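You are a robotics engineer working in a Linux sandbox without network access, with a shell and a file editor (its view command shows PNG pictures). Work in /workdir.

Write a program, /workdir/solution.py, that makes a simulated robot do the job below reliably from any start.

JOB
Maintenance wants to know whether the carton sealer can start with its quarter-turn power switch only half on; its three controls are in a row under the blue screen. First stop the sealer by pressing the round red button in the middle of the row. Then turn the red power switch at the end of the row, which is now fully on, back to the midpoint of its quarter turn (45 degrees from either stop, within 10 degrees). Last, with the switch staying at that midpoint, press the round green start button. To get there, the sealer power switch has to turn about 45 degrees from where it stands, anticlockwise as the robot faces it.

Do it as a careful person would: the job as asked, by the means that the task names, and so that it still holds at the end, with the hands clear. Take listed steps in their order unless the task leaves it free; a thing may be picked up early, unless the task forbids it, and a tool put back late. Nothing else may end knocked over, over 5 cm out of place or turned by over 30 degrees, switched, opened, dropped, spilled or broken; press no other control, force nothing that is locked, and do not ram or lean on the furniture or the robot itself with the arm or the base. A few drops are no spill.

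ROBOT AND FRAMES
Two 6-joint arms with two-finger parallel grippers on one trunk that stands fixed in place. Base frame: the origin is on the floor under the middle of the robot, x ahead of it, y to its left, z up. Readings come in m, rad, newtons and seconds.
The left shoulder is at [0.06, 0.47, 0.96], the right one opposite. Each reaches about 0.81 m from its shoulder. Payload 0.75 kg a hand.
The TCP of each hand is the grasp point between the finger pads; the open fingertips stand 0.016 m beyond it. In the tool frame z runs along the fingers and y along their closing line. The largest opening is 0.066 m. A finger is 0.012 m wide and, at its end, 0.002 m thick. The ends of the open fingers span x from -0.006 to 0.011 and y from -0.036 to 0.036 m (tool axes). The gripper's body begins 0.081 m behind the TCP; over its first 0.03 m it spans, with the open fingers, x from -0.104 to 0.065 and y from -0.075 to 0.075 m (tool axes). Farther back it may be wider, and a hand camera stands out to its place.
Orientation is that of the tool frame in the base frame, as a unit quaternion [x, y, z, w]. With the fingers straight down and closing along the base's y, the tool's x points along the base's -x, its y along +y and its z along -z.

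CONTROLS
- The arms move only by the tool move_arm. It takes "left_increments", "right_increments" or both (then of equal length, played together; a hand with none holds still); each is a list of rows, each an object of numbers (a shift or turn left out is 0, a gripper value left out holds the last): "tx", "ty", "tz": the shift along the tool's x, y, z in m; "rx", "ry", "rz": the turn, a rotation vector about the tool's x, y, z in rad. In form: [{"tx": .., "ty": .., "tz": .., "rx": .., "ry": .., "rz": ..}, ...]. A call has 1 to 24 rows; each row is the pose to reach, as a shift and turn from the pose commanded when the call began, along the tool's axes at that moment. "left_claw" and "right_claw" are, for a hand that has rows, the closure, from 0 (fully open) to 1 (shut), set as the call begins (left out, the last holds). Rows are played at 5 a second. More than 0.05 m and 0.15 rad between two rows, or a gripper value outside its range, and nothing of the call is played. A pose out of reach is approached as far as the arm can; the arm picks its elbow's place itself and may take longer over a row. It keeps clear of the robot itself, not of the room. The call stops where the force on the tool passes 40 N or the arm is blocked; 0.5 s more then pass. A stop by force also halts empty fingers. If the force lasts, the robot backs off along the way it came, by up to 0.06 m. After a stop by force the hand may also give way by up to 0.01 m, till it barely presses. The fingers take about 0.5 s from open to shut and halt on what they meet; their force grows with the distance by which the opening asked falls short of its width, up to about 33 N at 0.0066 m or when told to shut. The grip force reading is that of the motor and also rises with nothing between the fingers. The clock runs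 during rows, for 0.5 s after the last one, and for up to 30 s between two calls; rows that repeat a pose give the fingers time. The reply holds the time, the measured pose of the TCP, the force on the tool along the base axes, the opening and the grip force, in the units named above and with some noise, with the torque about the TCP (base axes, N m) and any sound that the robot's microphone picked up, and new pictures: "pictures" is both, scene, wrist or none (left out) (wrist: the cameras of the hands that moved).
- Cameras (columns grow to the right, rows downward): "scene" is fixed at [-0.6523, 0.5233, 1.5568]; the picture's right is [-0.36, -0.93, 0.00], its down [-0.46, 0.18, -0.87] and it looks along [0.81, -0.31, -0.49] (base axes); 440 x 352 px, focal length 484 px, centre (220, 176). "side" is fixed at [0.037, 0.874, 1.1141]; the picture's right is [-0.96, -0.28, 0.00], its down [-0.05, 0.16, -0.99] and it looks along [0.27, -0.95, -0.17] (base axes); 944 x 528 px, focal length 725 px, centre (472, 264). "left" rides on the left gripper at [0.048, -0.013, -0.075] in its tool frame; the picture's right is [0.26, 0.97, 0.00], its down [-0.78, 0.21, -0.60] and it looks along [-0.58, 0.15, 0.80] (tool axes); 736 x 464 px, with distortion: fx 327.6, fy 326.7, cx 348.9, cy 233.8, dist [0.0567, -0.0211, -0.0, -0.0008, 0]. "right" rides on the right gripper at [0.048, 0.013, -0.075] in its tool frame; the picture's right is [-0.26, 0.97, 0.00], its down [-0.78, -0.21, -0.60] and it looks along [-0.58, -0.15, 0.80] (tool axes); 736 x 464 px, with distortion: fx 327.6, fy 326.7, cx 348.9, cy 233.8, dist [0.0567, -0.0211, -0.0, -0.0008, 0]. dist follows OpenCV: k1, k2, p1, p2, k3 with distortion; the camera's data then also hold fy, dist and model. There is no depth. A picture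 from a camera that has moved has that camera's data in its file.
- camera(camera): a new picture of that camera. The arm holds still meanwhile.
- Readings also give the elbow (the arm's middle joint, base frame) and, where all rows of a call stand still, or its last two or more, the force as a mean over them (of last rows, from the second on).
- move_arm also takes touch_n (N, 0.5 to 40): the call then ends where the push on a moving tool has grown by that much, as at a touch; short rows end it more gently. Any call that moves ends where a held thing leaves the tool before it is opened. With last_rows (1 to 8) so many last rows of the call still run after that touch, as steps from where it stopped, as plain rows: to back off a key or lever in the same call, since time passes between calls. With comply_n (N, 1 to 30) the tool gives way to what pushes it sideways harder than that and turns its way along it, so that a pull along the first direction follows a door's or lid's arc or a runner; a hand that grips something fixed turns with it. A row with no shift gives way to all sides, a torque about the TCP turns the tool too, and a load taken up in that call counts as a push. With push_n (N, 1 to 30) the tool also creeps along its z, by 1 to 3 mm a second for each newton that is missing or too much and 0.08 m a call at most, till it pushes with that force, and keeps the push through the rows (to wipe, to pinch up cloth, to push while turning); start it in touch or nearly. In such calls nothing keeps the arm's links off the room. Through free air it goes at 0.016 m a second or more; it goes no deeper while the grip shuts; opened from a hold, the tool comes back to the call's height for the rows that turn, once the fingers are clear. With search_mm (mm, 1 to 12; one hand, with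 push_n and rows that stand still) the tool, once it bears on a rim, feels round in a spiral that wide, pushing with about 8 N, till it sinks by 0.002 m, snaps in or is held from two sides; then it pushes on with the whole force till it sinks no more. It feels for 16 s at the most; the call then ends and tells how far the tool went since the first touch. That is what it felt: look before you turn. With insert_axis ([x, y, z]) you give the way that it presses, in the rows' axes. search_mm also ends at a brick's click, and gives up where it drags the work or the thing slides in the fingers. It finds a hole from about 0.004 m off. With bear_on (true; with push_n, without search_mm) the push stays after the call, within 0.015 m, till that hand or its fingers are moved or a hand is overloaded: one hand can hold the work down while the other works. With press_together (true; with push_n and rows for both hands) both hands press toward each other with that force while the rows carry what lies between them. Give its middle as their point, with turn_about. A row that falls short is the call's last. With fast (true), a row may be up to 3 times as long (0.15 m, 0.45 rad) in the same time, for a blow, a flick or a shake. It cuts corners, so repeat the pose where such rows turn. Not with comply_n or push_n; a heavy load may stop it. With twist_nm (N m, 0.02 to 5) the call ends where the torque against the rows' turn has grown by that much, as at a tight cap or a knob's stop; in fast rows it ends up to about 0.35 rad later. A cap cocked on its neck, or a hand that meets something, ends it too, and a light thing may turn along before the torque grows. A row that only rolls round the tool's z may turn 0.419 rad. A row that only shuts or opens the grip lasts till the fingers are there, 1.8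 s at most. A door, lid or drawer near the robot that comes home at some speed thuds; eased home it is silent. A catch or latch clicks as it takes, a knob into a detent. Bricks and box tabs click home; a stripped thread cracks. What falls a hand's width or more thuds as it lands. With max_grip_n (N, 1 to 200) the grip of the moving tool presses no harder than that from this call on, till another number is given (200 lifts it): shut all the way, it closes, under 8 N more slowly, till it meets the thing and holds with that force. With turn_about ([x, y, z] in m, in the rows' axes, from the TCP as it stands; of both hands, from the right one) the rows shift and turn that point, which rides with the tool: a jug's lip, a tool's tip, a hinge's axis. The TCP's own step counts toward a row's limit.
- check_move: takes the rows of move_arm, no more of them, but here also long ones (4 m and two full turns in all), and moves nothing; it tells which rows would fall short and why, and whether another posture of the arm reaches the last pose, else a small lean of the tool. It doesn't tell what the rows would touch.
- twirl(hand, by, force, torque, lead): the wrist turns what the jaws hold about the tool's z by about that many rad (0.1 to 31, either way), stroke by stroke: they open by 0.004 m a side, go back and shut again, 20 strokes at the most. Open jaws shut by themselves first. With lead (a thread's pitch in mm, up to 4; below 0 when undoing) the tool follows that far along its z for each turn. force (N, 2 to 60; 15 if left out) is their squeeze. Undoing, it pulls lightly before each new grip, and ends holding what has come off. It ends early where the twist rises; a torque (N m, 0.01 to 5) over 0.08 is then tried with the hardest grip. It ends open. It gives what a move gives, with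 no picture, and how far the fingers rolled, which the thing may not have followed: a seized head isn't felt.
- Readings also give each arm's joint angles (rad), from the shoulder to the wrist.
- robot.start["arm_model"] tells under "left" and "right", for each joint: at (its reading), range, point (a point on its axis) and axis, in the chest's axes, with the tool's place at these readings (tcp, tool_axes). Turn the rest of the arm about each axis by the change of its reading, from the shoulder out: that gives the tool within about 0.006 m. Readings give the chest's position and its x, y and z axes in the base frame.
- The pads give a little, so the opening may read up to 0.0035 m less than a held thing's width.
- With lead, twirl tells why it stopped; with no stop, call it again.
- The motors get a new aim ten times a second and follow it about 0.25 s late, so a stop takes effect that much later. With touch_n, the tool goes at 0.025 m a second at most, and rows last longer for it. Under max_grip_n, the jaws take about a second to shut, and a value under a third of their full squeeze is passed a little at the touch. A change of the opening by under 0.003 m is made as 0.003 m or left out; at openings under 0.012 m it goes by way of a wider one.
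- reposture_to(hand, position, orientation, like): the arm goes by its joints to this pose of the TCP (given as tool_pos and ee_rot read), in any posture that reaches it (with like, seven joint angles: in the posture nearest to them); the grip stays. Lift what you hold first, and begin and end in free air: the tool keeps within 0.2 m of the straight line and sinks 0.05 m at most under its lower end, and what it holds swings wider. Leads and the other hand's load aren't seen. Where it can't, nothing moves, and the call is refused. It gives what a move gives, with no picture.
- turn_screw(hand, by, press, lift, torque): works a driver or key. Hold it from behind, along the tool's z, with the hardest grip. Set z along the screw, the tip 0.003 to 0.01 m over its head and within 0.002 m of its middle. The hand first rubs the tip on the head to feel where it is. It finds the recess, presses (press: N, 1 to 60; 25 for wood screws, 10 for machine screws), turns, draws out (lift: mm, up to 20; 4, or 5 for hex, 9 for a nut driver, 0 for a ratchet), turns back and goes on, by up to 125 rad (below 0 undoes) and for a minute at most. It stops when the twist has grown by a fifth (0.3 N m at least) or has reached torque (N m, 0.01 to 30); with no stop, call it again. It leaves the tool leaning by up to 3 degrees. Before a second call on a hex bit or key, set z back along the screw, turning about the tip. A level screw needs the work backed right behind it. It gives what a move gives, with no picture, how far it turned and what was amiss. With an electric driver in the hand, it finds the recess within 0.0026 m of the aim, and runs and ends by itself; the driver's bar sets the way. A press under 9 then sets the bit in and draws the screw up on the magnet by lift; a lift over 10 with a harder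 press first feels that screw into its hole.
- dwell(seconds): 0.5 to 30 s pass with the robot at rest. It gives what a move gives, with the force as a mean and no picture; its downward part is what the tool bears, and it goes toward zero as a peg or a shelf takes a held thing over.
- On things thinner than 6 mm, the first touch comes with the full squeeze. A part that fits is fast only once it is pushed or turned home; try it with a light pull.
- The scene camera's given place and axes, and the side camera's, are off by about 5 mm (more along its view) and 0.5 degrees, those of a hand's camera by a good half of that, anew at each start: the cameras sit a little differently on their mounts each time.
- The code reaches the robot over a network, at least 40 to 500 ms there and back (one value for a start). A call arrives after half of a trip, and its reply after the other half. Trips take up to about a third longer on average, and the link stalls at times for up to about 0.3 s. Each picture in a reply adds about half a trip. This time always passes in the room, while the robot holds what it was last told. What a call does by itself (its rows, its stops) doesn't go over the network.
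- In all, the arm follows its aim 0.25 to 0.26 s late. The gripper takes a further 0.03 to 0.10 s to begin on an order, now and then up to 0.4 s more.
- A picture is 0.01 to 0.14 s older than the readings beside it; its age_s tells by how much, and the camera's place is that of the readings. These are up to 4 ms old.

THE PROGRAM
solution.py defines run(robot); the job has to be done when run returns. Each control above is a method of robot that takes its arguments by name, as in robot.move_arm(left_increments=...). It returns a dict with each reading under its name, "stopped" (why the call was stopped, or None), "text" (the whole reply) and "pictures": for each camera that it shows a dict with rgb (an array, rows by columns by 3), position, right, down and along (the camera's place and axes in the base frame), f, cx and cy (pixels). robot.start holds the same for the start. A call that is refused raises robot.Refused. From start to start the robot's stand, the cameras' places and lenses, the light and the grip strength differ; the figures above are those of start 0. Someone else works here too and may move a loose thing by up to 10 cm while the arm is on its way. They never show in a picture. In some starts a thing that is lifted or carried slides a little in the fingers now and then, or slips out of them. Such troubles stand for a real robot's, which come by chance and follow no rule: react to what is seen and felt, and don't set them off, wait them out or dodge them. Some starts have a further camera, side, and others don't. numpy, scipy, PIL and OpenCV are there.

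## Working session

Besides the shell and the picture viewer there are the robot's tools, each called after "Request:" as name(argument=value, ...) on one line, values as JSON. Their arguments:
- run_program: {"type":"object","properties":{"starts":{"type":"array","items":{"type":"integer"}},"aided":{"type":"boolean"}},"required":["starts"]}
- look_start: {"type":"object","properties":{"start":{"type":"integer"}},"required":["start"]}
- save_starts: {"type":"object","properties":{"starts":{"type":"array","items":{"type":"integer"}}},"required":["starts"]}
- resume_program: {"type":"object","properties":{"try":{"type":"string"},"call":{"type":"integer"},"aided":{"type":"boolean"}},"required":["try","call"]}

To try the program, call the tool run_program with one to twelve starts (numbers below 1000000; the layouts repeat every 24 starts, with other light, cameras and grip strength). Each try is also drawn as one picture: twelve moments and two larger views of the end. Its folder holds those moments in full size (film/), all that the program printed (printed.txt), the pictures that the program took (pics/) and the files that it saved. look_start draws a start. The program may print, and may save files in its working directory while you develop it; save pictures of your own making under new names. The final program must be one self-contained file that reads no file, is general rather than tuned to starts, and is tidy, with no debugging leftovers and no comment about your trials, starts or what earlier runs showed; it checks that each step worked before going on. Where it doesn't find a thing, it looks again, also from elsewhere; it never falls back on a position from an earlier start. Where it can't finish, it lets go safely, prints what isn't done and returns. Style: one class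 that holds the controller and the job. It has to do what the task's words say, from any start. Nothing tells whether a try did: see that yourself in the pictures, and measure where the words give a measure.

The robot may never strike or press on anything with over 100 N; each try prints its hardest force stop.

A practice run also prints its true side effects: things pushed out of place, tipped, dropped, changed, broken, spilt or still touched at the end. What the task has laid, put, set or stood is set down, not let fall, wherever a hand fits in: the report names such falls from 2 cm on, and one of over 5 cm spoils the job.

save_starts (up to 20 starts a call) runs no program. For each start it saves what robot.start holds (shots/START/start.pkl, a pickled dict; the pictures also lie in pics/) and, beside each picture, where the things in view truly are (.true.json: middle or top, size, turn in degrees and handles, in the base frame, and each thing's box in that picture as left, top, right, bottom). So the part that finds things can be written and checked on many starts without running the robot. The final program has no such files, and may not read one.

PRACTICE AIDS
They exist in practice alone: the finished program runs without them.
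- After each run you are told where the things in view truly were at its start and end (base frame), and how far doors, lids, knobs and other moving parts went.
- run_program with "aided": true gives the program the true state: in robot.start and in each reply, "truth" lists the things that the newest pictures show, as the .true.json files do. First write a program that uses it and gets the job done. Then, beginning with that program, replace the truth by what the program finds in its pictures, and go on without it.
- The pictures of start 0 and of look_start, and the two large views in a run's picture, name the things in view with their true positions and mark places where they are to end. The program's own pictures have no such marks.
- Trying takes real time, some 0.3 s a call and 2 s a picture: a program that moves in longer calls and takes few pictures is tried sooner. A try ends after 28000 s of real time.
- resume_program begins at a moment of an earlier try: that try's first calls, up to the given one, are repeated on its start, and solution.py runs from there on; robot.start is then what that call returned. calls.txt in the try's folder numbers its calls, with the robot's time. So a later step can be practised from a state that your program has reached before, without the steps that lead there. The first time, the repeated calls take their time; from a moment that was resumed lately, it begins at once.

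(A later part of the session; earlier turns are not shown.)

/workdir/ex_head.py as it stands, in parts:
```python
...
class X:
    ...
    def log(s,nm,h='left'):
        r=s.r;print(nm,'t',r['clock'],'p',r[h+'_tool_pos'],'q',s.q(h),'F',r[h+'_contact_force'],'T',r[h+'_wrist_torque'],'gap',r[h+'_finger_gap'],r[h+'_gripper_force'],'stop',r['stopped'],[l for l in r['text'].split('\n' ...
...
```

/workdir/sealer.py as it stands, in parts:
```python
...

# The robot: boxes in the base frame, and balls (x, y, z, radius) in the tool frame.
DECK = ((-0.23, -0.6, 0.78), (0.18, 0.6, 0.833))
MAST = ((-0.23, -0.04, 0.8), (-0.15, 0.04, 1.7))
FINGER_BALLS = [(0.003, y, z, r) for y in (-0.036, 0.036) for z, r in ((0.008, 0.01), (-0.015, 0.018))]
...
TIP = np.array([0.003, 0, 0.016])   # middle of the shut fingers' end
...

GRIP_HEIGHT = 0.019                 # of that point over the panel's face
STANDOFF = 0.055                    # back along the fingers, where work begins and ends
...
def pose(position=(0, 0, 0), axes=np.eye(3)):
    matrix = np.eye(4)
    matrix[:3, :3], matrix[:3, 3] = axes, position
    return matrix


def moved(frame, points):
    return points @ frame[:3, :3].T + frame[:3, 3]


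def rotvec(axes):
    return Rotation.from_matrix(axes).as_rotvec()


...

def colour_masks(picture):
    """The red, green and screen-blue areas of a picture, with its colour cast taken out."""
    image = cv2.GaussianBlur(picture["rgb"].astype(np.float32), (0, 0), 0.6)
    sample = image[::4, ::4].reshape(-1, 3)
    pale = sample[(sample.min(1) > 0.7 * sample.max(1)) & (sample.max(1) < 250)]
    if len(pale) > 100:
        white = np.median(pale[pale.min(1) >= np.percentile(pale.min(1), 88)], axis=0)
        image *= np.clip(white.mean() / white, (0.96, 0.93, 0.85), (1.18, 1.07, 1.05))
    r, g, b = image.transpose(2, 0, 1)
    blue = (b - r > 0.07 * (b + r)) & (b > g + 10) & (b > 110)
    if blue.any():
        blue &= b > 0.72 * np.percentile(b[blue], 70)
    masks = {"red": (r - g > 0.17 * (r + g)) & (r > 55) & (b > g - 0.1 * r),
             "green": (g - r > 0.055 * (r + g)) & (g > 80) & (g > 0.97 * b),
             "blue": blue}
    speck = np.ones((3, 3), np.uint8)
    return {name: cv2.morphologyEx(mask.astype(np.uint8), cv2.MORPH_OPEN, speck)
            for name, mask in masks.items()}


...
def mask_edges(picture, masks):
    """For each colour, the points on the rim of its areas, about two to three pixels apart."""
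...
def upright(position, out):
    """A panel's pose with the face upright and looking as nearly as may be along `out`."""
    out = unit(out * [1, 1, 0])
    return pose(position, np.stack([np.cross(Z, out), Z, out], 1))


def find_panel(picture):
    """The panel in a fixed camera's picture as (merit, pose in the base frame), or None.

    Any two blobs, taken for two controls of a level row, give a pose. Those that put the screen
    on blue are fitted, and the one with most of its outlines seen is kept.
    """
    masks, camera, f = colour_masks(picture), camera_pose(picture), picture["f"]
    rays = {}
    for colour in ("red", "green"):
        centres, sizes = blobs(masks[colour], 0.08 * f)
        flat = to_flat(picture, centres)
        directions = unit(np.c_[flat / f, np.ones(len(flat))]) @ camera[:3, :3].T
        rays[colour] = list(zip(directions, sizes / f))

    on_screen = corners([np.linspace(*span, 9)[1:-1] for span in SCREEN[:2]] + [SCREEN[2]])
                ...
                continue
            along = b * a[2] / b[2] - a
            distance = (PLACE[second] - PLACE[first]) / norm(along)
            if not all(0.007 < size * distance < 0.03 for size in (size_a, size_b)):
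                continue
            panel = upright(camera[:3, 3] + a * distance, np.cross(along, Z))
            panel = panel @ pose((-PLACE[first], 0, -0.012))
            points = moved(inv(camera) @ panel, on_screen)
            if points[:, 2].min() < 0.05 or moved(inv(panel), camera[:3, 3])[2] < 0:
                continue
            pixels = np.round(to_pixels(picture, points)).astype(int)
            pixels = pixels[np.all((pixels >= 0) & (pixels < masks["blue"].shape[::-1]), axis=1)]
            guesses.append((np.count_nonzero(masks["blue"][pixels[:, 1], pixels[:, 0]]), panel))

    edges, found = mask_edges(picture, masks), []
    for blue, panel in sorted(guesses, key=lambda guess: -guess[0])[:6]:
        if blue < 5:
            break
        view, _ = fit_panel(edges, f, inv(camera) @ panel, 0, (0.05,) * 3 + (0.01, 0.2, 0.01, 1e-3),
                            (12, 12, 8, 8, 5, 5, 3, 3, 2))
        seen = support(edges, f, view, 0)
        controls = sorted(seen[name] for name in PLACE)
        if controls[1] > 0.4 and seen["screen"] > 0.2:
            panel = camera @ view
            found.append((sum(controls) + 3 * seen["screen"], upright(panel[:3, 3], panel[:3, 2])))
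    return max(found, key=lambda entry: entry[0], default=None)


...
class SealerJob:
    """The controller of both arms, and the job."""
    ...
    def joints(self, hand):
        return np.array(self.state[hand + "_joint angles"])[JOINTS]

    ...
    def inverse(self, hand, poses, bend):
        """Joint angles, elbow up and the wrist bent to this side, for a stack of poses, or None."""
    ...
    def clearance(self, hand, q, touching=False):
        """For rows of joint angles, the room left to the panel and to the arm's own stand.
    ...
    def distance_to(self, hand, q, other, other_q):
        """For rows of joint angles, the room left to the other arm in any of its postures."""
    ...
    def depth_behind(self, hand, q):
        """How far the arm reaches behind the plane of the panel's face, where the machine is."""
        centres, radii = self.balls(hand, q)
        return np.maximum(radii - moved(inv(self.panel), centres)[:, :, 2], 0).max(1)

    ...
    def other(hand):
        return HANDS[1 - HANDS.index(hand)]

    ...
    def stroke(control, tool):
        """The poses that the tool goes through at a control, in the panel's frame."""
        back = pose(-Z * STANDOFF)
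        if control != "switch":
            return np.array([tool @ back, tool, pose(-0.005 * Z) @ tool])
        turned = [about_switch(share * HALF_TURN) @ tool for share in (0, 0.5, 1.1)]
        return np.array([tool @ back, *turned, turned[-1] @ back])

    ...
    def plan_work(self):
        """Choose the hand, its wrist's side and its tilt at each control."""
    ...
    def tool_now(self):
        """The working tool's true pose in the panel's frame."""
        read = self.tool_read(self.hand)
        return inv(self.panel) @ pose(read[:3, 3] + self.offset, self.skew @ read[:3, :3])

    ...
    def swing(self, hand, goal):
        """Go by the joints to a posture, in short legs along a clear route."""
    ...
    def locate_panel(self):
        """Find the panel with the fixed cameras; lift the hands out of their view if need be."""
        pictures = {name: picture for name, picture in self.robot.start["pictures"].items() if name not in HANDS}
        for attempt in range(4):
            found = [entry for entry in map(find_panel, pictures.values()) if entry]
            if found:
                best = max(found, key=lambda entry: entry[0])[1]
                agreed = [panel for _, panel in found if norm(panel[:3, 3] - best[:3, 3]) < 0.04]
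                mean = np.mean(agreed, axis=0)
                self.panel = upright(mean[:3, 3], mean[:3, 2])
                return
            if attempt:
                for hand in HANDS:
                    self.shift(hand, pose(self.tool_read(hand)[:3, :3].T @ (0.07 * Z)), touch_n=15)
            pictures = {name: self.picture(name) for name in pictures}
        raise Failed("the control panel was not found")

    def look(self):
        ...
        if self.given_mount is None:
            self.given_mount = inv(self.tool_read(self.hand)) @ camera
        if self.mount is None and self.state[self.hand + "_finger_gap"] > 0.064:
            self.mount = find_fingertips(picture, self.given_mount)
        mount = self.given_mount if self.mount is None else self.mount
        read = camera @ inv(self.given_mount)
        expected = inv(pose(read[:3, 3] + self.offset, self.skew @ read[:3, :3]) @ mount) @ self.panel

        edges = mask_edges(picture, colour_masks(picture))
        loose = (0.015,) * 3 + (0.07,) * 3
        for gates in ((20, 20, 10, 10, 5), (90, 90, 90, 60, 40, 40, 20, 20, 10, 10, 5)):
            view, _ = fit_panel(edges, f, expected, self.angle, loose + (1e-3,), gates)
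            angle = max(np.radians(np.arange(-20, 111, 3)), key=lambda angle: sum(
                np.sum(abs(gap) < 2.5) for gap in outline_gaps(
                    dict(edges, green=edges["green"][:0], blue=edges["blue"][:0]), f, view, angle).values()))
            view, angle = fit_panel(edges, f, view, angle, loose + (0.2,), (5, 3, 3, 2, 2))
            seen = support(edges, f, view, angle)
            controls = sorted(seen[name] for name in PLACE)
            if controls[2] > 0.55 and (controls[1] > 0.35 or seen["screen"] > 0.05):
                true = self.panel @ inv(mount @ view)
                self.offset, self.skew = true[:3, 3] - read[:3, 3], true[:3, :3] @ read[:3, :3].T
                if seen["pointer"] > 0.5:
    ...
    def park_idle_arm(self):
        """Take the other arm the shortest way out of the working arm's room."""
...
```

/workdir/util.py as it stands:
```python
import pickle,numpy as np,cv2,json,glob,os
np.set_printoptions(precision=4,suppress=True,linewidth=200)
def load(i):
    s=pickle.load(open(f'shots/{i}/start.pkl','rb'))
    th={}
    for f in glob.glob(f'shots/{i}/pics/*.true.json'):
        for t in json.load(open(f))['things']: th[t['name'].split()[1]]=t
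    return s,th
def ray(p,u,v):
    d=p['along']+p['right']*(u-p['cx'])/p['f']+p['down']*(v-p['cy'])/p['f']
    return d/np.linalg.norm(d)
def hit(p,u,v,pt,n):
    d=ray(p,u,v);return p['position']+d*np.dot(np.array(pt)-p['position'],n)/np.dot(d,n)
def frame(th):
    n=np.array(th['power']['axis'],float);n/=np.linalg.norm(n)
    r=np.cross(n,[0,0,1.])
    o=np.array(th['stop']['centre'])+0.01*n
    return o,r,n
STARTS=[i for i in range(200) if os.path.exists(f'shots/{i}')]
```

View /workdir/z.png

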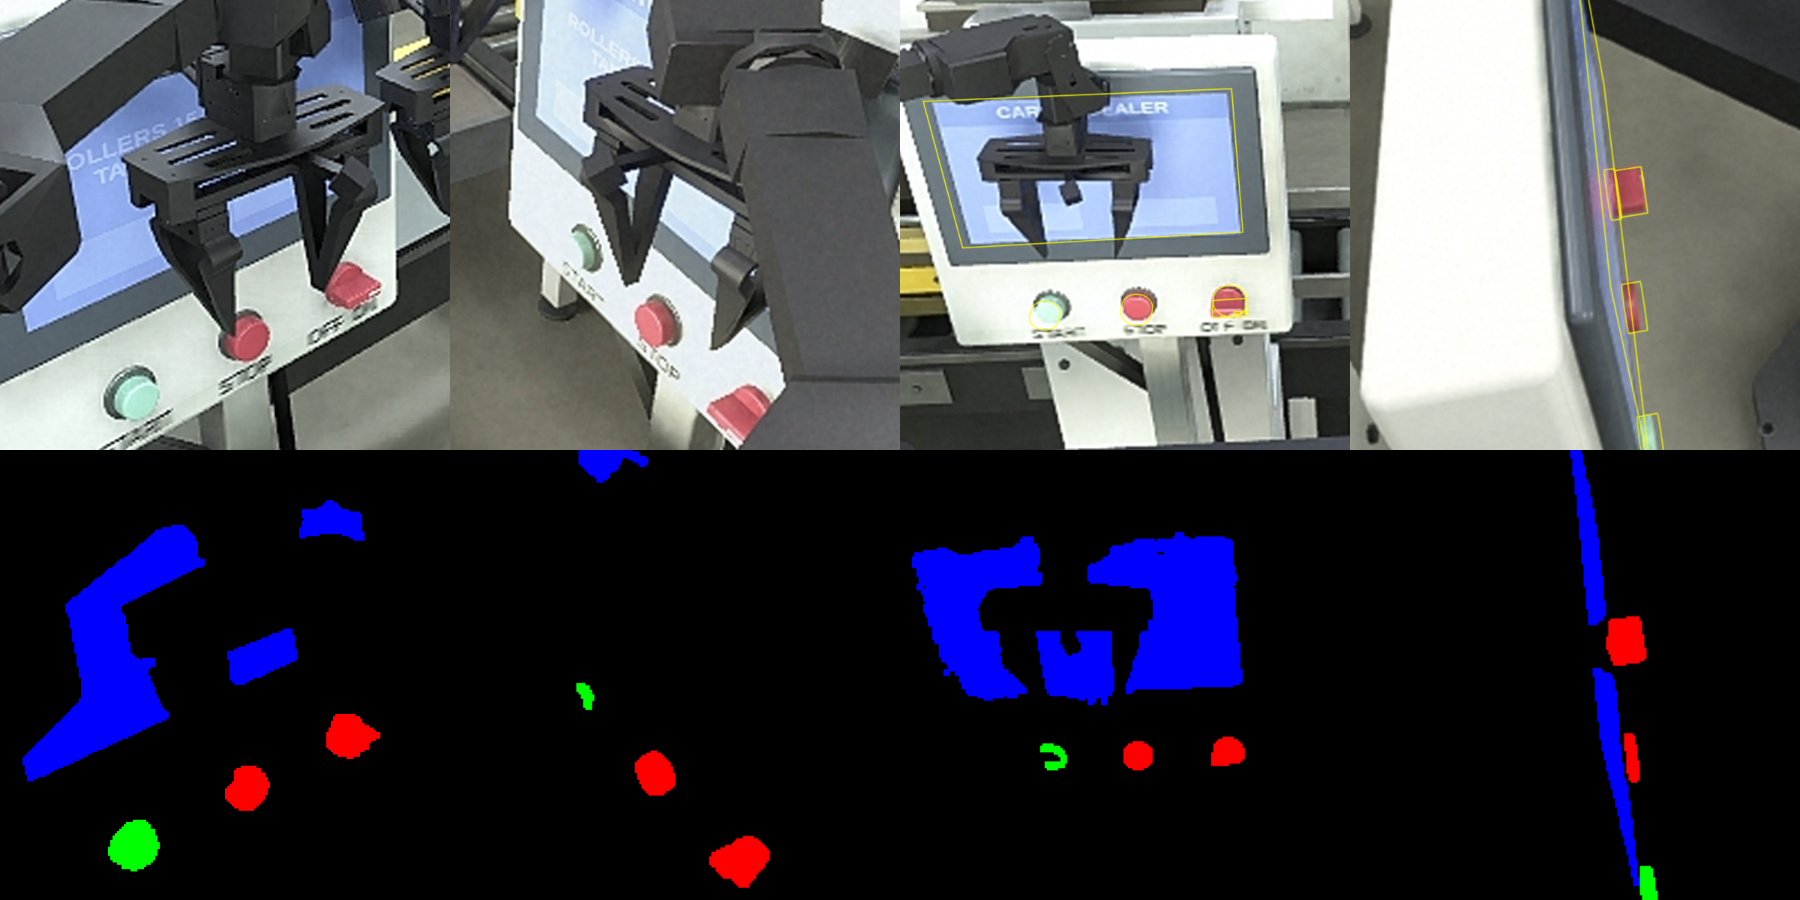

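```bash
cd /workdir && python3 - <<'E'
s=open('sealer.py').read()
s=s.replace('''def colour_masks(picture):
    """The red, green and screen-blue areas of a picture, with its colour cast taken out."""''','''def colour_masks(picture, depth):
    """The red, green and screen-blue areas of a picture, with its colour cast taken out.

    `depth` is how deep the green and the blue have to be; glare makes them pale.
    """''')
s=s.replace("blue = (b - r > 0.07 * (b + r)) & (b > g + 10) & (b > 110)","blue = (b - r > 0.07 * depth * (b + r)) & (b > g + 10 * depth) & (b > 110)")
s=s.replace('''"green": (g - r > 0.055 * (r + g)) & (g > 80) & (g > 0.97 * b),''','''"green": (g - r > 0.055 * depth * (r + g)) & (g > 80) & (g > 0.97 * b),''')
s=s.replace("def find_panel(picture):","def find_panel(picture, depth):")
s=s.replace("masks, camera, f = colour_masks(picture), camera_pose","masks, camera, f = colour_masks(picture, depth), camera_pose")
s=s.replace("        if blue < 5:\n","        if blue < 3:\n")
s=s.replace("""if controls[1] > 0.4 and seen["screen"] > 0.2:""","""if controls[1] > 0.4 and seen["screen"] > (0.05 if controls[0] > 0.4 else 0.2):""")
open('sealer.py','w').write(s)
E
cat > t_find.py <<'E'
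from util import load,frame,STARTS
import sealer as S,numpy as np,time,sys
np.set_printoptions(precision=0,suppress=True,linewidth=200)
for i in STARTS:
    if len(sys.argv)>1 and i<int(sys.argv[1]): continue
    s,th=load(i);o,r,n=frame(th);out=f'{i:3d} '
    for c in ('scene','side'):
      if c not in s['pictures']: out+='-- no side';continue
      out+=c+' '
      for d in (1,.55):
        e=S.find_panel(s['pictures'][c],d)
        if e is None: out+=f'NONE'.ljust(30);continue
        m,P=e;out+=f'{m:.1f} {(P[:3,3]-o)*1000} {np.degrees(np.cross(-n,P[:3,2])[2]):.1f}'.ljust(30)
    print(out)
E
python3 t_find.py
```

```text
  0 scene 4.3 [3. 3. 9.] -1.4           4.2 [ 2.  4. 10.] -1.1        side 4.4 [-1.  0.  5.] -0.1        4.4 [-1.  0.  5.] -0.0        
  1 scene 4.8 [18.  0. -7.] 0.6         5.1 [ 3. -5.  2.] 0.3         side 5.0 [-3.  1.  5.] -0.3        4.8 [-2.  1.  4.] 0.4         
  2 scene 5.3 [0. 3. 2.] 0.1            5.1 [0. 3. 3.] 0.2            side 4.0 [ 1. 10. -1.] -0.9        4.0 [ 1. 10. -1.] -0.4        
  3 scene 4.1 [-3. -7. -5.] -2.1        3.9 [-3. -7. -5.] -1.6        side 5.0 [-7. -2. -1.] -0.6        5.0 [-7. -2. -1.] -0.6        
  4 scene 3.9 [-5.  4. -1.] -0.9        4.5 [-6.  4. -0.] -0.4        side 5.2 [ 2. -2.  3.] -0.1        5.1 [ 2. -2.  3.] -0.1        
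  5 scene 5.2 [-6. -4.  6.] -0.6        5.0 [-6. -4.  6.] -0.5        side 4.0 [-1. -2. -0.] -0.1        4.0 [-1. -2. -0.] -0.1        
  7 scene 3.9 [-4.  2. 11.] -0.4        3.8 [-4.  2.  9.] -0.1        side 5.2 [ 1. -2.  2.] -0.1        5.1 [ 1. -2.  2.] -0.1        
  8 scene 4.8 [6. 3. 7.] 0.1            4.6 [ 3.  5. 11.] 0.3         side 4.4 [-1. -2. -3.] -0.6        4.4 [-1. -1. -3.] -0.4        
  9 scene 4.9 [-4. -1.  5.] 0.1         4.8 [-5. -1.  5.] 0.3         side 4.4 [-3.  2.  4.] 0.1         3.5 [-1.  0.  2.] -1.4        
 10 scene 4.9 [-5.  8.  5.] -0.6        4.8 [-6.  8.  5.] -0.3        side 5.2 [2. 5. 4.] 0.0            5.1 [2. 5. 4.] 0.1            
 11 scene 5.4 [ 9.  3. -3.] -0.0        5.2 [  5.  -4. -10.] -0.0     side 3.5 [-1.  0.  6.] -0.4        3.5 [-1.  1.  7.] 0.2         
 12 scene 3.2 [-31.  -7.  11.] 3.5      3.2 [-1. -3. -4.] -0.5        side 4.1 [-1. -9. -1.] 0.1         2.4 [-3. -6.  3.] -1.9        
 13 scene 5.0 [-8. -7.  3.] -0.1        4.9 [-9. -6.  2.] 0.3         side 4.9 [1. 1. 5.] 0.1            4.9 [1. 1. 5.] 0.1            
 14 scene 4.3 [ 7. -6.  1.] -0.4        4.2 [ 8. -7.  1.] -0.7        side 4.8 [-0. -1. -2.] -0.0        4.3 [ 0. -2. -2.] -0.2        
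 16 scene 4.6 [ 4.  6. -0.] 0.4         4.7 [4. 7. 1.] 0.3            side 4.2 [ 5. -8. -1.] 0.5         3.7 [ 4. -6. -1.] 0.7         
 17 scene 4.0 [ 1. -3. -2.] -0.9        3.7 [ 1. -2. -2.] -0.6        side 4.4 [-1. -4.  5.] -0.3        NONE                          
 18 scene 4.8 [-3. -9. 12.] -0.7        4.8 [-3. -9. 12.] -0.8        side 4.8 [-4. -3.  6.] -0.5        4.8 [-4. -3.  6.] -0.3        
 19 scene 5.0 [2. 9. 1.] -0.6           4.9 [ 1. 10.  2.] -0.4        side 4.8 [ 0. -3. -0.] -0.3        3.9 [12.  9. -8.] -0.8        
 20 scene 5.2 [2. 2. 7.] -0.0           5.0 [1. 3. 8.] 0.1            side 4.7 [-5.  3.  5.] -0.7        4.3 [-5.  4.  5.] -0.0        
 21 scene 5.5 [-2.  3.  4.] 0.4         4.5 [-3.  2.  3.] 0.2         side 5.4 [3. 4. 1.] -0.5           5.1 [2. 5. 1.] -0.4           
 22 scene 3.9 [-1.  1.  6.] -0.6        3.4 [-0.  1.  5.] -0.5        side 4.7 [-3.  3. 10.] -0.2        4.7 [-3.  3. 10.] -0.2        
 23 scene 5.4 [-1. -2. -6.] -0.1        5.2 [-1. -1. -6.] -0.1        side 5.0 [-4.  3.  5.] -0.6        4.4 [-4.  3.  5.] -0.5        
 24 scene 3.7 [ 7. -3. -4.] 1.2         3.6 [ 6. -3. -3.] 1.3         side 4.5 [-3. -3.  2.] -0.3        4.5 [-3. -2.  2.] -0.3        
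 25 scene 5.5 [-9.  5. -1.] -0.7        5.4 [-10.   5.   1.] -0.6     side 5.0 [2. 0. 6.] -0.4           4.6 [ 1. -0.  6.] -0.2        
 26 scene 5.0 [5. 7. 9.] 0.3            5.1 [5. 7. 9.] 0.3            side 4.2 [-1. -2.  8.] -1.0        4.0 [-1. -2.  8.] -0.7        
 27 scene 4.3 [-2. -2.  1.] -0.2        4.3 [-3. -2.  1.] -0.0        side 5.0 [-4. -5.  6.] -0.1        5.0 [-4. -4.  6.] -0.0        
 28 scene 4.2 [ 6.  1. -1.] 0.3         4.3 [-24.  -8.  19.] 0.2      side 4.9 [-0. -1.  2.] -0.3        4.8 [-2. -1.  3.] -0.0        
 29 scene 5.3 [-6. -7.  2.] -0.1        5.0 [-8. -6.  3.] 0.2         side 4.7 [ 4. -3. -2.] -0.2        4.5 [ 3. -2. -2.] -0.1        
 30 scene 4.5 [-0. -2.  8.] -0.4        4.3 [-17.  -0.  23.] 0.5      side 3.5 [ 3. -9. -9.] -0.2        3.6 [  3. -10. -10.] -0.3     
 31 scene 5.3 [8. 9. 5.] -0.8           5.3 [ 8. 10.  5.] -0.7        side 3.6 [-2.  5.  5.] -0.4        3.3 [-0.  1.  2.] -0.2        
 32 scene 5.1 [-2.  0.  2.] -0.6        5.0 [-4.  1.  3.] -0.3        side 4.7 [-2.  3.  3.] -0.2        4.7 [-2.  4.  3.] -0.2        
 33 scene 4.0 [-4. -1.  2.] -0.3        3.8 [-5. -1.  2.] -0.0        side 4.9 [-11.   0.   3.] -0.1     4.9 [-12.   1.   4.] 0.1      
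 34 scene 5.1 [2. 6. 5.] -1.0           4.9 [0. 7. 6.] -0.5           side 4.5 [-1. -1. -2.] 0.0         4.5 [-1. -1. -2.] 0.0         
 35 scene 5.6 [0. 9. 3.] -0.3           5.6 [ 1. 10.  6.] -0.4        side 4.7 [0. 2. 4.] 0.2            4.6 [0. 2. 4.] 0.2            
 36 scene 4.3 [ 4. -5.  7.] -1.0        4.0 [ 1. -5.  8.] -0.5        side 4.5 [-1.  1. -2.] -0.1        4.5 [-1.  2. -2.] -0.1        
 37 scene 5.1 [-2. -6. 11.] -0.2        5.1 [-1. -7. 11.] -0.3        side 5.3 [-16.   3.   5.] -0.5     5.3 [-17.   3.   5.] -0.8     
 38 scene 4.4 [14.  2.  8.] 0.3         4.4 [12.  3.  9.] 0.5         side 4.5 [-6. -7.  1.] -0.6        4.4 [-6. -6.  1.] -0.6        
 39 scene 3.9 [0. 4. 7.] -0.1           3.8 [-1.  4.  7.] 0.2         side 3.4 [-0. -4.  0.] -1.3        3.1 [ 0. -4. -0.] -1.7        
 40 scene 5.0 [ 5.  3. -2.] -0.3        4.9 [ 5.  4. -2.] -0.2        side 4.7 [-9. -0.  4.] -0.3        4.8 [ 564.  546. -237.] -1.8  
 41 scene 3.9 [  3.  -2. -14.] -0.5     4.0 [-5. -4. -5.] 0.2         side 5.0 [-6.  5.  6.] -0.2        4.8 [-5.  3.  6.] -0.2        
 42 scene NONE                          3.2 [-14.   6.   8.] 1.0      side 5.1 [-4. 10.  6.] -0.3        5.1 [-4. 13.  8.] -0.3        
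 43 scene 4.3 [11.  3.  3.] -1.0        4.1 [11.  4.  3.] -1.0        side 4.6 [3. 0. 2.] -0.5           4.5 [ 1. -2.  2.] -0.5        
 44 scene 4.2 [ -6.  -1. -11.] -0.7     4.0 [-400. -511. -853.] 3.9   side 4.9 [-4. -1.  5.] -0.6        4.6 [-4. -1.  5.] -0.4        
 45 scene 5.0 [2. 5. 5.] -0.0           5.1 [2. 6. 6.] -0.0           side 5.5 [-4. -2.  6.] -0.5        5.0 [-4. -1.  6.] -0.3        
 46 scene 5.7 [-1. -4. -6.] 0.1         5.1 [-2. -3. -5.] 0.1         side 4.3 [-1. -4.  2.] -0.3        4.1 [-2. -6.  2.] -0.1        
 47 scene 4.2 [-16.   7.  -8.] -0.7     4.4 [-17.   6.  -9.] -0.7     side 4.9 [-3. -1. -1.] -0.4        4.8 [-3. -1. -1.] -0.4        
 48 scene 4.4 [-7. -1.  1.] -0.9        4.2 [-8. -1.  2.] -0.5        side 4.3 [-2.  5.  6.] 0.3         4.5 [-4.  5.  7.] 1.1         
 49 scene 4.9 [-2. -1. -7.] -0.4        4.5 [-3. -1. -7.] -0.1        side 4.5 [ 6. -5.  2.] -0.2        4.2 [ 6. -5.  2.] -0.2        
 50 scene 4.7 [5. 6. 0.] 0.1            4.8 [6. 7. 2.] 0.1            side 4.7 [-1.  2.  0.] -0.3        4.0 [-2.  2.  0.] -0.1        
 51 scene 4.4 [-5. -4.  9.] -0.5        4.3 [-5. -4.  9.] -0.4        side 4.7 [-1.  4.  5.] -0.6        4.3 [-3.  4.  5.] -0.0        
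 52 scene 4.8 [0. 3. 3.] -0.1           4.6 [0. 2. 2.] -0.1           side 4.7 [-5. -6.  4.] -0.3        4.5 [-5. -6.  3.] -0.2        
 53 scene NONE                          2.2 [ 24.  14. -15.] -4.2     side 4.7 [ 3. -3.  7.] -0.4        4.8 [ 3. -3.  7.] -0.5        
 54 scene 3.8 [-3.  6.  3.] -0.6        3.7 [-6.  7.  6.] -0.4        side 4.0 [-0. -0.  0.] 0.3         3.9 [-0. -0.  0.] 0.3         
 55 scene 3.9 [10.  7. -6.] -1.0        3.9 [3. 6. 1.] -0.6           side 4.4 [-3.  7.  3.] -0.2        4.4 [-4.  8.  3.] -0.2        
 56 scene 3.4 [-3. -9. -7.] -0.2        3.9 [-7. -7. -3.] -1.2        side 4.9 [2. 3. 0.] -0.0           5.0 [2. 3. 0.] -0.0           
 57 scene 4.4 [-2.  8.  5.] -0.1        4.3 [-2.  8.  5.] -0.1        side 4.3 [-0.  1.  2.] 0.0         4.3 [-1.  2.  2.] 0.1         
 58 scene 4.6 [-5.  3. -1.] -0.0        4.4 [-6.  3. -0.] 0.2         side 4.3 [2. 4. 1.] 0.2            4.4 [1. 4. 1.] 0.2            
 59 scene 5.0 [-0.  2. 10.] -0.1        4.7 [ 1.  3. 11.] -0.1        side 4.6 [-7.  5.  8.] -0.9        4.1 [-8.  6.  8.] -1.3        
```

Request:
save_starts(starts=[60,61,62,63,64,65,66,67,68,69,70,71,72,73,74,75,76,77,78,79])

```text
shots/60: start.pkl, pics/000_scene.true.json, pics/000_right.true.json, pics/000_left.true.json, pics/000_side.true.json
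shots/61: start.pkl, pics/000_scene.true.json, pics/000_right.true.json, pics/000_left.true.json, pics/000_side.true.json
shots/62: start.pkl, pics/000_scene.true.json, pics/000_right.true.json, pics/000_left.true.json, pics/000_side.true.json
shots/63: start.pkl, pics/000_scene.true.json, pics/000_right.true.json, pics/000_left.true.json, pics/000_side.true.json
shots/64: start.pkl, pics/000_scene.true.json, pics/000_right.true.json, pics/000_left.true.json, pics/000_side.true.json
shots/65: start.pkl, pics/000_scene.true.json, pics/000_right.true.json, pics/000_left.true.json, pics/000_side.true.json
shots/66: start.pkl, pics/000_scene.true.json, pics/000_right.true.json, pics/000_left.true.json, pics/000_side.true.json
shots/67: start.pkl, pics/000_scene.true.json, pics/000_right.true.json, pics/000_left.true.json, pics/000_side.true.json
shots/68: start.pkl, pics/000_scene.true.json, pics/000_right.true.json, pics/000_left.true.json, pics/000_side.true.json
shots/69: start.pkl, pics/000_scene.true.json, pics/000_right.true.json, pics/000_left.true.json, pics/000_side.true.json
shots/70: start.pkl, pics/000_scene.true.json, pics/000_right.true.json, pics/000_left.true.json, pics/000_side.true.json
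shots/71: start.pkl, pics/000_scene.true.json, pics/000_right.true.json, pics/000_left.true.json, pics/000_side.true.json
shots/72: start.pkl, pics/000_scene.true.json, pics/000_right.true.json, pics/000_left.true.json, pics/000_side.true.json
shots/73: start.pkl, pics/000_scene.true.json, pics/000_right.true.json, pics/000_left.true.json, pics/000_side.true.json
shots/74: start.pkl, pics/000_scene.true.json, pics/000_right.true.json, pics/000_left.true.json, pics/000_side.true.json
shots/75: start.pkl, pics/000_scene.true.json, pics/000_right.true.json, pics/000_left.true.json, pics/000_side.true.json
shots/76: start.pkl, pics/000_scene.true.json, pics/000_right.true.json, pics/000_left.true.json, pics/000_side.true.json
shots/77: start.pkl, pics/000_scene.true.json, pics/000_right.true.json, pics/000_left.true.json, pics/000_side.true.json
shots/78: start.pkl, pics/000_scene.true.json, pics/000_right.true.json, pics/000_left.true.json, pics/000_side.true.json
shots/79: start.pkl, pics/000_scene.true.json, pics/000_right.true.json, pics/000_left.true.json, pics/000_side.true.json
```

```bash
cd /workdir && python3 - <<'E'
s=open('sealer.py').read()
s=s.replace('''def find_panel(picture, depth):
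    """The panel in a fixed camera's picture as (merit, pose in the base frame), or None.

    Any two blobs, taken for two controls of a level row, give a pose. Those that put the screen
    on blue are fitted, and the one with most of its outlines seen is kept.
    """''','''def find_panel(picture, depth, shoulders):
    """The panel in a fixed camera's picture as (merit, pose in the base frame), or None.

    Any two blobs, taken for two controls of a level row, give a pose. Those within reach that put
    the screen on blue are fitted, and the one with most of its outlines seen is kept.
    """''')
s=s.replace("""            if points[:, 2].min() < 0.05 or moved(inv(panel), camera[:3, 3])[2] < 0:
                continue
""","""            facing = points[:, 2].min() > 0.05 and moved(inv(panel), camera[:3, 3])[2] > 0
            if not facing or norm(shoulders - panel[:3, 3], axis=1).min() > REACH:
                continue
""")
s=s.replace('''# The robot: boxes in the base frame, and balls (x, y, z, radius) in the tool frame.
''','''# The robot: boxes in the base frame, and balls (x, y, z, radius) in the tool frame.
REACH = 0.81
''')
s=s.replace("""        for attempt in range(4):
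            found = [entry for entry in map(find_panel, pictures.values()) if entry]
            if found:
                best = max(found, key=lambda entry: entry[0])[1]
                agreed = [panel for _, panel in found if norm(panel[:3, 3] - best[:3, 3]) < 0.04]
                mean = np.mean(agreed, axis=0)
                self.panel = upright(mean[:3, 3], mean[:3, 2])
                return
""","""        shoulders = np.array([arm["shoulder"] for arm in self.arms.values()])
        for attempt in range(4):
            for depth in COLOUR_DEPTHS:
                found = {name: entry for name, picture in pictures.items()
                         if (entry := find_panel(picture, depth, shoulders))}
                if found:
                    best = max(found.values(), key=lambda entry: entry[0])[1]
                    weights = [(merit * pictures[name]["f"]) ** 2 * (norm((panel - best)[:3, 3]) < 0.04)
                               for name, (merit, panel) in found.items()]
                    mean = np.average([panel for _, panel in found.values()], axis=0, weights=weights)
                    self.panel = upright(mean[:3, 3], mean[:3, 2])
                    return
""")
s=s.replace("""        edges = mask_edges(picture, colour_masks(picture))
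        loose = (0.015,) * 3 + (0.07,) * 3
        for gates in ((20, 20, 10, 10, 5), (90, 90, 90, 60, 40, 40, 20, 20, 10, 10, 5)):
""","""        loose = (0.015,) * 3 + (0.07,) * 3
        searches = ((20, 20, 10, 10, 5), (90, 90, 90, 60, 40, 40, 20, 20, 10, 10, 5))
        for depth, gates in itertools.product(COLOUR_DEPTHS, searches):
            edges = mask_edges(picture, colour_masks(picture, depth))
""")
s=s.replace('''GRIP_HEIGHT = 0.019 ''','''COLOUR_DEPTHS = (1.0, 0.55)         # the usual one, then one for washed-out pictures
GRIP_HEIGHT = 0.019 ''')
open('sealer.py','w').write(s)
E
python3 --version
cat > mock.py <<'E'
from util import load,frame,STARTS
import sealer as S,numpy as np,time,sys
from numpy.linalg import inv,norm
from scipy.spatial.transform import Rotation
np.set_printoptions(precision=3,suppress=True,linewidth=200)
class Robot:
    class Refused(Exception):pass
    def __init__(s,start): s.start=start;s.state=dict(start);s.state['stopped']=None;s.log=[]
    def reposture_to(s,hand,position,orientation,like):
        s.log.append((hand,np.array(s.state[hand+'_joint angles'])[S.JOINTS],np.array(like)[S.JOINTS],np.array(s.state[S.SealerJob.other(hand)+'_joint angles'])[S.JOINTS]))
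        s.state=dict(s.state);s.state[hand+'_joint angles']=like;s.state[hand+'_tool_pos']=position;s.state[hand+'_ee_rot']=orientation
        return s.state
def tilt(tool):
    z=tool[:3,2];return int(round(np.degrees(np.arcsin(-z[1])))),int(round(np.degrees(np.arctan2(-z[0],-z[2]))))
if __name__=='__main__':
  for i in (list(map(int,sys.argv[1:])) or STARTS):
    s,th=load(i);o,r,n=frame(th);rb=Robot(s);j=S.SealerJob(rb);t=time.process_time()
    try:
        j.locate_panel();j.plan_work();t1=time.process_time();j.park_idle_arm();npark=len(rb.log)
        for c in ('stop','switch','start','switch'):
            q=j.inverse(j.hand,(j.panel@j.work[c]@S.pose(-S.Z*(S.STANDOFF+(.02 if c=='stop' else 0))))[None],j.wrist)[0];j.swing(j.hand,q)
    except S.Failed as e: print(i,'FAILED',e);continue
    err=(j.panel[:3,3]-o)*1000;t2=time.process_time()
    j.panel=S.upright(o,-n);cl=[]
    for hand,a,b,oq in rb.log:
        q=np.linspace(a,b,15);cl.append((j.clearance(hand,q).min(),j.distance_to(hand,q,j.other(hand),oq).min(),j.depth_behind(hand,q).max()))
    cl=np.array(cl)*1000
    c0=[int(1000*j.clearance(h,np.array(s[h+'_joint angles'])[S.JOINTS])[0]) for h in S.HANDS]
    wk=[int(1000*j.clearance(j.hand,j.inverse(j.hand,j.panel@j.stroke(c,j.work[c]),j.wrist),True).min()) for c in S.PLACE]
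    print(f'{i:3d}',err.round().astype(int),j.hand,j.wrist,[tilt(j.work[c]) for c in S.PLACE],wk,'start cl',c0,'legs',npark,len(rb.log)-npark,'min',cl[:,0].min().round(),cl[:,1].min().round(),'behind',cl[:,2].max().round(),f'{t1-t:.1f}s {t2-t1:.1f}s',flush=True)
E
timeout 550 python3 mock.py
```

```text
Python 3.13.15
  0 [1 1 6] left -1 [(20, 0), (15, 0), (20, 0)] [13, 15, 12] start cl [-12, 21] legs 3 16 min -12.0 65.0 behind 40.0 0.4s 5.3s
  1 [3 1 1] left -1 [(35, 0), (20, 0), (20, 0)] [9, 13, 12] start cl [-16, 197] legs 0 18 min -16.0 439.0 behind 69.0 0.5s 4.3s
  2 [1 7 0] left -1 [(15, 0), (15, 0), (15, 0)] [15, 15, 14] start cl [171, 11] legs 3 15 min 12.0 200.0 behind 44.0 0.5s 5.7s
  3 [-6 -3 -2] left -1 [(20, 0), (15, 0), (20, 0)] [13, 15, 12] start cl [-3, 44] legs 3 15 min -3.0 65.0 behind 45.0 0.4s 5.2s
  4 [1 0 2] left -1 [(35, 0), (20, 0), (20, 0)] [9, 13, 12] start cl [-2, 22] legs 3 18 min -2.0 132.0 behind 90.0 0.4s 5.1s
  5 [-3 -3  3] left -1 [(15, 0), (15, 0), (20, 0)] [15, 15, 12] start cl [0, -12] legs 3 16 min -13.0 86.0 behind 82.0 0.4s 6.1s
  7 [ 0 -1  3] left -1 [(35, 0), (20, 0), (20, 0)] [9, 13, 12] start cl [4, 197] legs 0 18 min 5.0 470.0 behind 0.0 0.7s 4.9s
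  8 [2 0 1] left -1 [(15, 0), (15, 0), (20, 0)] [15, 15, 12] start cl [-20, 0] legs 3 17 min -21.0 59.0 behind 34.0 0.5s 5.2s
  9 [-4  1  4] left -1 [(20, 0), (15, 0), (20, 0)] [13, 15, 12] start cl [-3, 36] legs 3 16 min -3.0 87.0 behind 41.0 0.4s 5.1s
 10 [1 5 5] left -1 [(35, 0), (20, 0), (20, 0)] [9, 13, 12] start cl [-22, 196] legs 0 17 min -23.0 443.0 behind 45.0 0.7s 4.6s
 11 [4 2 2] left -1 [(15, 0), (15, 0), (15, 0)] [15, 15, 14] start cl [152, 196] legs 0 14 min 32.0 437.0 behind 0.0 0.4s 5.0s
 12 [-6 -9  1] left -1 [(20, 0), (15, 0), (20, 0)] [13, 15, 12] start cl [10, 196] legs 0 16 min 11.0 435.0 behind 0.0 0.6s 4.2s
 13 [-2 -1  4] left -1 [(35, 0), (20, 0), (20, 0)] [9, 13, 12] start cl [-2, 21] legs 3 18 min -2.0 46.0 behind 91.0 0.5s 5.1s
 14 [ 2 -3 -1] left -1 [(15, 0), (15, 0), (20, 0)] [15, 15, 12] start cl [2, -2] legs 3 16 min -3.0 62.0 behind 0.0 0.4s 5.0s
 16 [ 5 -3 -1] left -1 [(15, 0), (15, 0), (15, 0)] [15, 15, 14] start cl [168, 9] legs 3 16 min 10.0 181.0 behind 41.0 0.4s 5.0s
 17 [-1 -3  3] left -1 [(35, 0), (20, 0), (20, 0)] [9, 13, 12] start cl [-10, 42] legs 3 17 min -11.0 95.0 behind 93.0 0.4s 5.1s
 18 [-3 -5  7] left -1 [(15, 0), (15, 0), (20, 0)] [15, 15, 12] start cl [5, -1] legs 3 17 min -1.0 68.0 behind 64.0 0.6s 5.3s
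 19 [1 1 0] left -1 [(15, 0), (15, 0), (20, 0)] [15, 15, 12] start cl [-19, 4] legs 3 16 min -19.0 60.0 behind 27.0 0.5s 5.1s
 20 [-3  3  6] left -1 [(15, 0), (15, 0), (15, 0)] [15, 15, 14] start cl [148, 4] legs 3 16 min 5.0 89.0 behind 38.0 0.4s 5.0s
 21 [1 4 2] left -1 [(15, 0), (15, 0), (15, 0)] [15, 15, 14] start cl [175, 59] legs 0 15 min 35.0 415.0 behind 0.0 0.4s 3.9s
 22 [-3  2  9] left -1 [(15, 0), (15, 0), (20, 0)] [15, 15, 12] start cl [-4, -3] legs 3 17 min -4.0 65.0 behind 0.0 0.4s 5.3s
 23 [-3  1  1] left -1 [(15, 0), (15, 0), (15, 0)] [15, 15, 14] start cl [158, 10] legs 3 15 min 11.0 89.0 behind 32.0 0.5s 5.7s
 24 [-1 -3  1] left -1 [(20, 0), (15, 0), (20, 0)] [13, 15, 12] start cl [4, 22] legs 3 15 min 4.0 55.0 behind 41.0 0.4s 5.0s
 25 [-2  2  4] left -1 [(35, 0), (20, 0), (20, 0)] [9, 13, 12] start cl [-12, 45] legs 3 18 min -12.0 51.0 behind 157.0 0.5s 4.8s
 26 [1 1 8] left -1 [(15, 0), (15, 0), (15, 0)] [15, 15, 14] start cl [171, 195] legs 0 15 min 34.0 435.0 behind 0.0 0.5s 3.9s
 27 [-3 -4  5] left -1 [(20, 0), (15, 0), (20, 0)] [13, 15, 12] start cl [4, 39] legs 3 16 min 4.0 58.0 behind 42.0 0.4s 5.2s
 28 [2 0 2] left -1 [(35, 0), (20, 0), (20, 0)] [9, 13, 12] start cl [-1, 197] legs 0 19 min -2.0 517.0 behind 0.0 0.4s 4.5s
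 29 [ 0 -5  0] left -1 [(15, 0), (15, 0), (20, 0)] [15, 15, 12] start cl [-3, -2] legs 3 17 min -4.0 57.0 behind 139.0 0.6s 5.6s
 30 [ 1 -6 -2] left -1 [(20, 0), (15, 0), (20, 0)] [13, 15, 12] start cl [-3, 22] legs 3 16 min -4.0 65.0 behind 65.0 0.4s 5.3s
 31 [1 6 5] left -1 [(35, 0), (20, 0), (20, 0)] [9, 13, 12] start cl [164, 196] legs 0 20 min 18.0 461.0 behind 8.0 0.4s 3.9s
 32 [-2  2  3] left -1 [(15, 0), (15, 0), (20, 0)] [15, 15, 12] start cl [11, -2] legs 3 17 min -2.0 80.0 behind 155.0 0.5s 5.0s
 33 [-9  0  3] left -1 [(20, 0), (15, 0), (20, 0)] [13, 15, 12] start cl [-18, 197] legs 0 16 min -19.0 419.0 behind 17.0 0.4s 3.9s
 34 [0 1 1] left -1 [(35, 0), (20, 0), (20, 0)] [9, 13, 12] start cl [2, 49] legs 0 17 min 3.0 101.0 behind 53.0 0.4s 3.9s
 35 [0 5 4] left -1 [(15, 0), (15, 0), (15, 0)] [15, 15, 14] start cl [138, 179] legs 0 15 min 36.0 445.0 behind 0.0 0.4s 3.8s
 36 [0 0 1] left -1 [(20, 0), (15, 0), (20, 0)] [13, 15, 12] start cl [-1, -4] legs 3 16 min -5.0 176.0 behind 107.0 0.4s 4.9s
 37 [-12   0   7] left -1 [(35, 0), (20, 0), (20, 0)] [9, 13, 12] start cl [164, 197] legs 0 20 min 16.0 447.0 behind 0.0 0.4s 3.9s
 38 [ 0 -4  3] left -1 [(15, 0), (15, 0), (20, 0)] [15, 15, 12] start cl [0, 2] legs 3 17 min -0.0 101.0 behind 0.0 0.5s 5.1s
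 39 [ 0 -1  3] left -1 [(35, 0), (20, 0), (20, 0)] [9, 13, 12] start cl [0, 24] legs 3 18 min -0.0 54.0 behind 92.0 0.4s 5.0s
 40 [-4  1  2] left -1 [(15, 0), (15, 0), (15, 0)] [15, 15, 14] start cl [150, -8] legs 3 16 min -9.0 29.0 behind 47.0 0.6s 5.2s
 41 [-4  4  2] left -1 [(35, 0), (20, 0), (20, 0)] [9, 13, 12] start cl [5, 46] legs 0 17 min 6.0 107.0 behind 46.0 0.4s 3.9s
 42 [-4 10  6] left -1 [(15, 0), (15, 0), (20, 0)] [15, 15, 12] start cl [38, 1] legs 3 15 min 2.0 38.0 behind 0.0 0.4s 4.9s
 43 [5 1 2] left -1 [(15, 0), (15, 0), (20, 0)] [15, 15, 12] start cl [-5, 2] legs 3 17 min -5.0 102.0 behind 0.0 0.4s 4.6s
 44 [-5 -1  1] left -1 [(15, 0), (15, 0), (15, 0)] [15, 15, 14] start cl [149, 4] legs 3 15 min 4.0 176.0 behind 42.0 0.4s 4.7s
 45 [-2  0  5] left -1 [(15, 0), (15, 0), (15, 0)] [15, 15, 14] start cl [131, 18] legs 3 15 min 18.0 90.0 behind 28.0 0.4s 4.8s
 46 [-1 -4 -2] left -1 [(15, 0), (15, 0), (20, 0)] [15, 15, 12] start cl [-9, -2] legs 3 18 min -9.0 71.0 behind 145.0 0.4s 4.9s
 47 [-6  1 -3] left -1 [(15, 0), (15, 0), (15, 0)] [15, 15, 14] start cl [160, -2] legs 3 16 min -2.0 114.0 behind 43.0 0.4s 4.8s
 48 [-4  3  5] left -1 [(20, 0), (15, 0), (20, 0)] [13, 15, 12] start cl [-7, 11] legs 3 16 min -8.0 81.0 behind 39.0 0.4s 4.8s
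 49 [ 3 -4 -1] left -1 [(35, 0), (20, 0), (20, 0)] [9, 13, 12] start cl [-17, 38] legs 3 19 min -18.0 72.0 behind 92.0 0.4s 5.0s
 50 [1 3 0] left -1 [(15, 0), (15, 0), (15, 0)] [15, 15, 14] start cl [157, 196] legs 0 14 min 35.0 437.0 behind 0.0 0.4s 3.9s
 51 [-2  2  6] left -1 [(20, 0), (15, 0), (20, 0)] [13, 15, 12] start cl [-12, 40] legs 3 16 min -12.0 68.0 behind 42.0 0.4s 4.9s
 52 [-3 -3  3] left -1 [(35, 0), (20, 0), (20, 0)] [9, 13, 12] start cl [1, 44] legs 0 18 min 1.0 161.0 behind 0.0 0.4s 3.8s
 53 [ 3 -3  7] left -1 [(15, 0), (15, 0), (20, 0)] [15, 15, 12] start cl [4, 2] legs 3 16 min 3.0 61.0 behind 0.0 0.5s 5.0s
 54 [-1  1  1] left -1 [(20, 0), (15, 0), (20, 0)] [13, 15, 12] start cl [7, 35] legs 3 16 min 7.0 172.0 behind 42.0 0.4s 4.9s
 55 [0 7 1] left -1 [(35, 0), (20, 0), (20, 0)] [9, 13, 12] start cl [5, 41] legs 3 18 min 6.0 96.0 behind 92.0 0.5s 5.1s
 56 [ 1  1 -1] left -1 [(15, 0), (15, 0), (20, 0)] [15, 15, 12] start cl [42, 0] legs 3 16 min 1.0 62.0 behind 0.0 0.4s 4.9s
 57 [-1  3  2] left -1 [(20, 0), (15, 0), (20, 0)] [13, 15, 12] start cl [-7, 197] legs 0 16 min -7.0 417.0 behind 61.0 0.5s 4.1s
 58 [0 4 0] left -1 [(35, 0), (20, 0), (20, 0)] [9, 13, 12] start cl [-22, 36] legs 3 17 min -22.0 55.0 behind 91.0 0.4s 5.0s
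 59 [-4  4  9] left -1 [(15, 0), (15, 0), (15, 0)] [15, 15, 14] start cl [134, 14] legs 3 15 min 14.0 112.0 behind 39.0 0.5s 5.1s
 60 [3 9 8] left -1 [(20, 0), (15, 0), (20, 0)] [13, 15, 12] start cl [19, 11] legs 3 16 min 11.0 96.0 behind 38.0 0.6s 6.6s
 61 [-1  0  2] left -1 [(35, 0), (20, 0), (20, 0)] [9, 13, 12] start cl [-19, 17] legs 3 20 min -19.0 80.0 behind 90.0 0.5s 5.8s
 62 [-4  7  4] left -1 [(15, 0), (15, 0), (20, 0)] [15, 15, 12] start cl [14, 0] legs 3 17 min -0.0 105.0 behind 0.0 0.7s 5.4s
 63 [-1  1 -2] left -1 [(35, 0), (20, 0), (20, 0)] [9, 13, 12] start cl [-2, 27] legs 3 18 min -2.0 48.0 behind 92.0 0.4s 5.2s
 64 [ 3 -3 12] left -1 [(15, 0), (15, 0), (15, 0)] [15, 15, 14] start cl [166, 0] legs 3 16 min -1.0 48.0 behind 43.0 0.8s 6.6s
 65 [0 1 8] left -1 [(35, 0), (20, 0), (20, 0)] [9, 13, 12] start cl [164, 196] legs 0 20 min 22.0 452.0 behind 8.0 0.6s 5.4s
 66 [-4  4  6] left -1 [(15, 0), (15, 0), (20, 0)] [15, 15, 12] start cl [-17, 4] legs 3 16 min -18.0 58.0 behind 34.0 0.7s 7.4s
 67 [-3  0  5] left -1 [(15, 0), (15, 0), (20, 0)] [15, 15, 12] start cl [-8, 195] legs 0 17 min -8.0 349.0 behind 92.0 0.7s 5.5s
 68 [ 5 -9 -8] left -1 [(15, 0), (15, 0), (15, 0)] [15, 15, 14] start cl [152, 13] legs 3 16 min 14.0 112.0 behind 41.0 0.7s 6.6s
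 69 [-5  0  2] left -1 [(15, 0), (15, 0), (15, 0)] [15, 15, 14] start cl [152, -18] legs 0 16 min 37.0 206.0 behind 0.0 0.5s 4.2s
 70 [-6 -4  0] left -1 [(15, 0), (15, 0), (20, 0)] [15, 15, 12] start cl [10, -4] legs 3 17 min -4.0 70.0 behind 0.0 0.4s 5.2s
 71 [-1  2  0] left -1 [(15, 0), (15, 0), (15, 0)] [15, 15, 14] start cl [144, 0] legs 3 16 min 0.0 93.0 behind 41.0 0.4s 5.2s
 72 [-1  0  0] left -1 [(20, 0), (15, 0), (20, 0)] [13, 15, 12] start cl [1, 43] legs 3 16 min 1.0 163.0 behind 42.0 0.4s 6.6s
 73 [6 0 0] left -1 [(35, 0), (20, 0), (20, 0)] [9, 13, 12] start cl [163, 19] legs 3 19 min 20.0 73.0 behind 90.0 0.8s 7.8s
 74 [-1 -1  6] left -1 [(15, 0), (15, 0), (15, 0)] [15, 15, 14] start cl [125, -6] legs 3 15 min -7.0 95.0 behind 44.0 0.8s 6.5s
 75 [-5  1 15] left -1 [(20, 0), (15, 0), (20, 0)] [13, 15, 12] start cl [2, 11] legs 3 16 min 2.0 151.0 behind 38.0 0.6s 7.2s
 76 [1 1 4] left -1 [(35, 0), (20, 0), (20, 0)] [9, 13, 12] start cl [-13, 196] legs 0 18 min -14.0 444.0 behind 2.0 0.6s 5.9s
 77 [-5 -1 -1] left -1 [(15, 0), (15, 0), (20, 0)] [15, 15, 12] start cl [-3, 0] legs 3 17 min -3.0 91.0 behind 0.0 0.6s 5.6s
 78 [ 0  0 -2] left -1 [(20, 0), (15, 0), (20, 0)] [13, 15, 12] start cl [-1, 196] legs 0 17 min -2.0 456.0 behind 0.0 0.5s 4.2s
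 79 [-1 -3  3] left -1 [(35, 0), (20, 0), (20, 0)] [9, 13, 12] start cl [5, 21] legs 3 18 min 6.0 58.0 behind 91.0 0.5s 5.9s
```

```bash
cd /workdir && cat > dbg_tail.py <<'E'


np.set_printoptions(precision=1, suppress=True, linewidth=200)


class Debug(SealerJob):
    def look(self):
        seen = super().look()
        if seen is None:
            print("   look: NONE")
            return seen
        t = self.tool_now()
        z = t[:3, 2]
        print("   look t=%.1f tip" % self.state["clock"], moved(t, TIP) * 1000, "pitch %.1f yaw %.1f roll %.1f" % (
            np.degrees(np.arcsin(-z[1])), np.degrees(np.arctan2(-z[0], -z[2])), np.degrees(np.arctan2(-t[1, 1], -t[0, 1]))),
            "off", self.offset * 1000, "skew", np.degrees(rotvec(self.skew)), "ang %.1f" % np.degrees(self.angle),
            " ".join("%.2f" % v for v in seen.values()), "F", np.array(self.state[self.hand + "_contact_force"]),
            "gap %.1f" % (1000 * self.state[self.hand + "_finger_gap"]), "" if self.mount is not None else "NOMOUNT")
        return seen

    def shift(self, hand, step, speed=0.015, **options):
        super().shift(hand, step, speed, **options)
        s = self.state
        print("  shift", step[:3, 3] * 1000, np.degrees(rotvec(step[:3, :3])), "-> tip", moved(self.tool_now(), TIP) * 1000 if self.hand else "",
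              "F", np.array(s[hand + "_contact_force"]), "STOPPED " + str(s["stopped"]) if s["stopped"] else "", "CLICK" if "click" in s["text"] else "",
              [l for l in s["text"].splitlines() if "heard" in l] or "")

    def swing(self, hand, goal):
        print("swing", hand, np.degrees(goal))
        super().swing(hand, goal)
        print("   reached", np.degrees(self.joints(hand) - goal), "t=%.1f" % self.state["clock"])

    def set_jaws(self, closure):
        gap = super().set_jaws(closure)
        print("  jaws", closure, "gap %.1f" % (gap * 1000), "F", np.array(self.state[self.hand + "_contact_force"]), [l for l in self.state["text"].splitlines() if "heard" in l] or "")
        return gap

    def get_ready(self):
        super().get_ready()
        print("panel", self.panel[:3, 3] * 1000, self.panel[:3, 2] * 100, self.hand, self.wrist)


def run(robot):
    Debug(robot).run()
E
cat > mk.sh <<'E'
#!/bin/sh
cat sealer.py dbg_tail.py > solution.py
E
chmod +x mk.sh; ./mk.sh; python3 -c "import solution"
```

```text
(no output)
```

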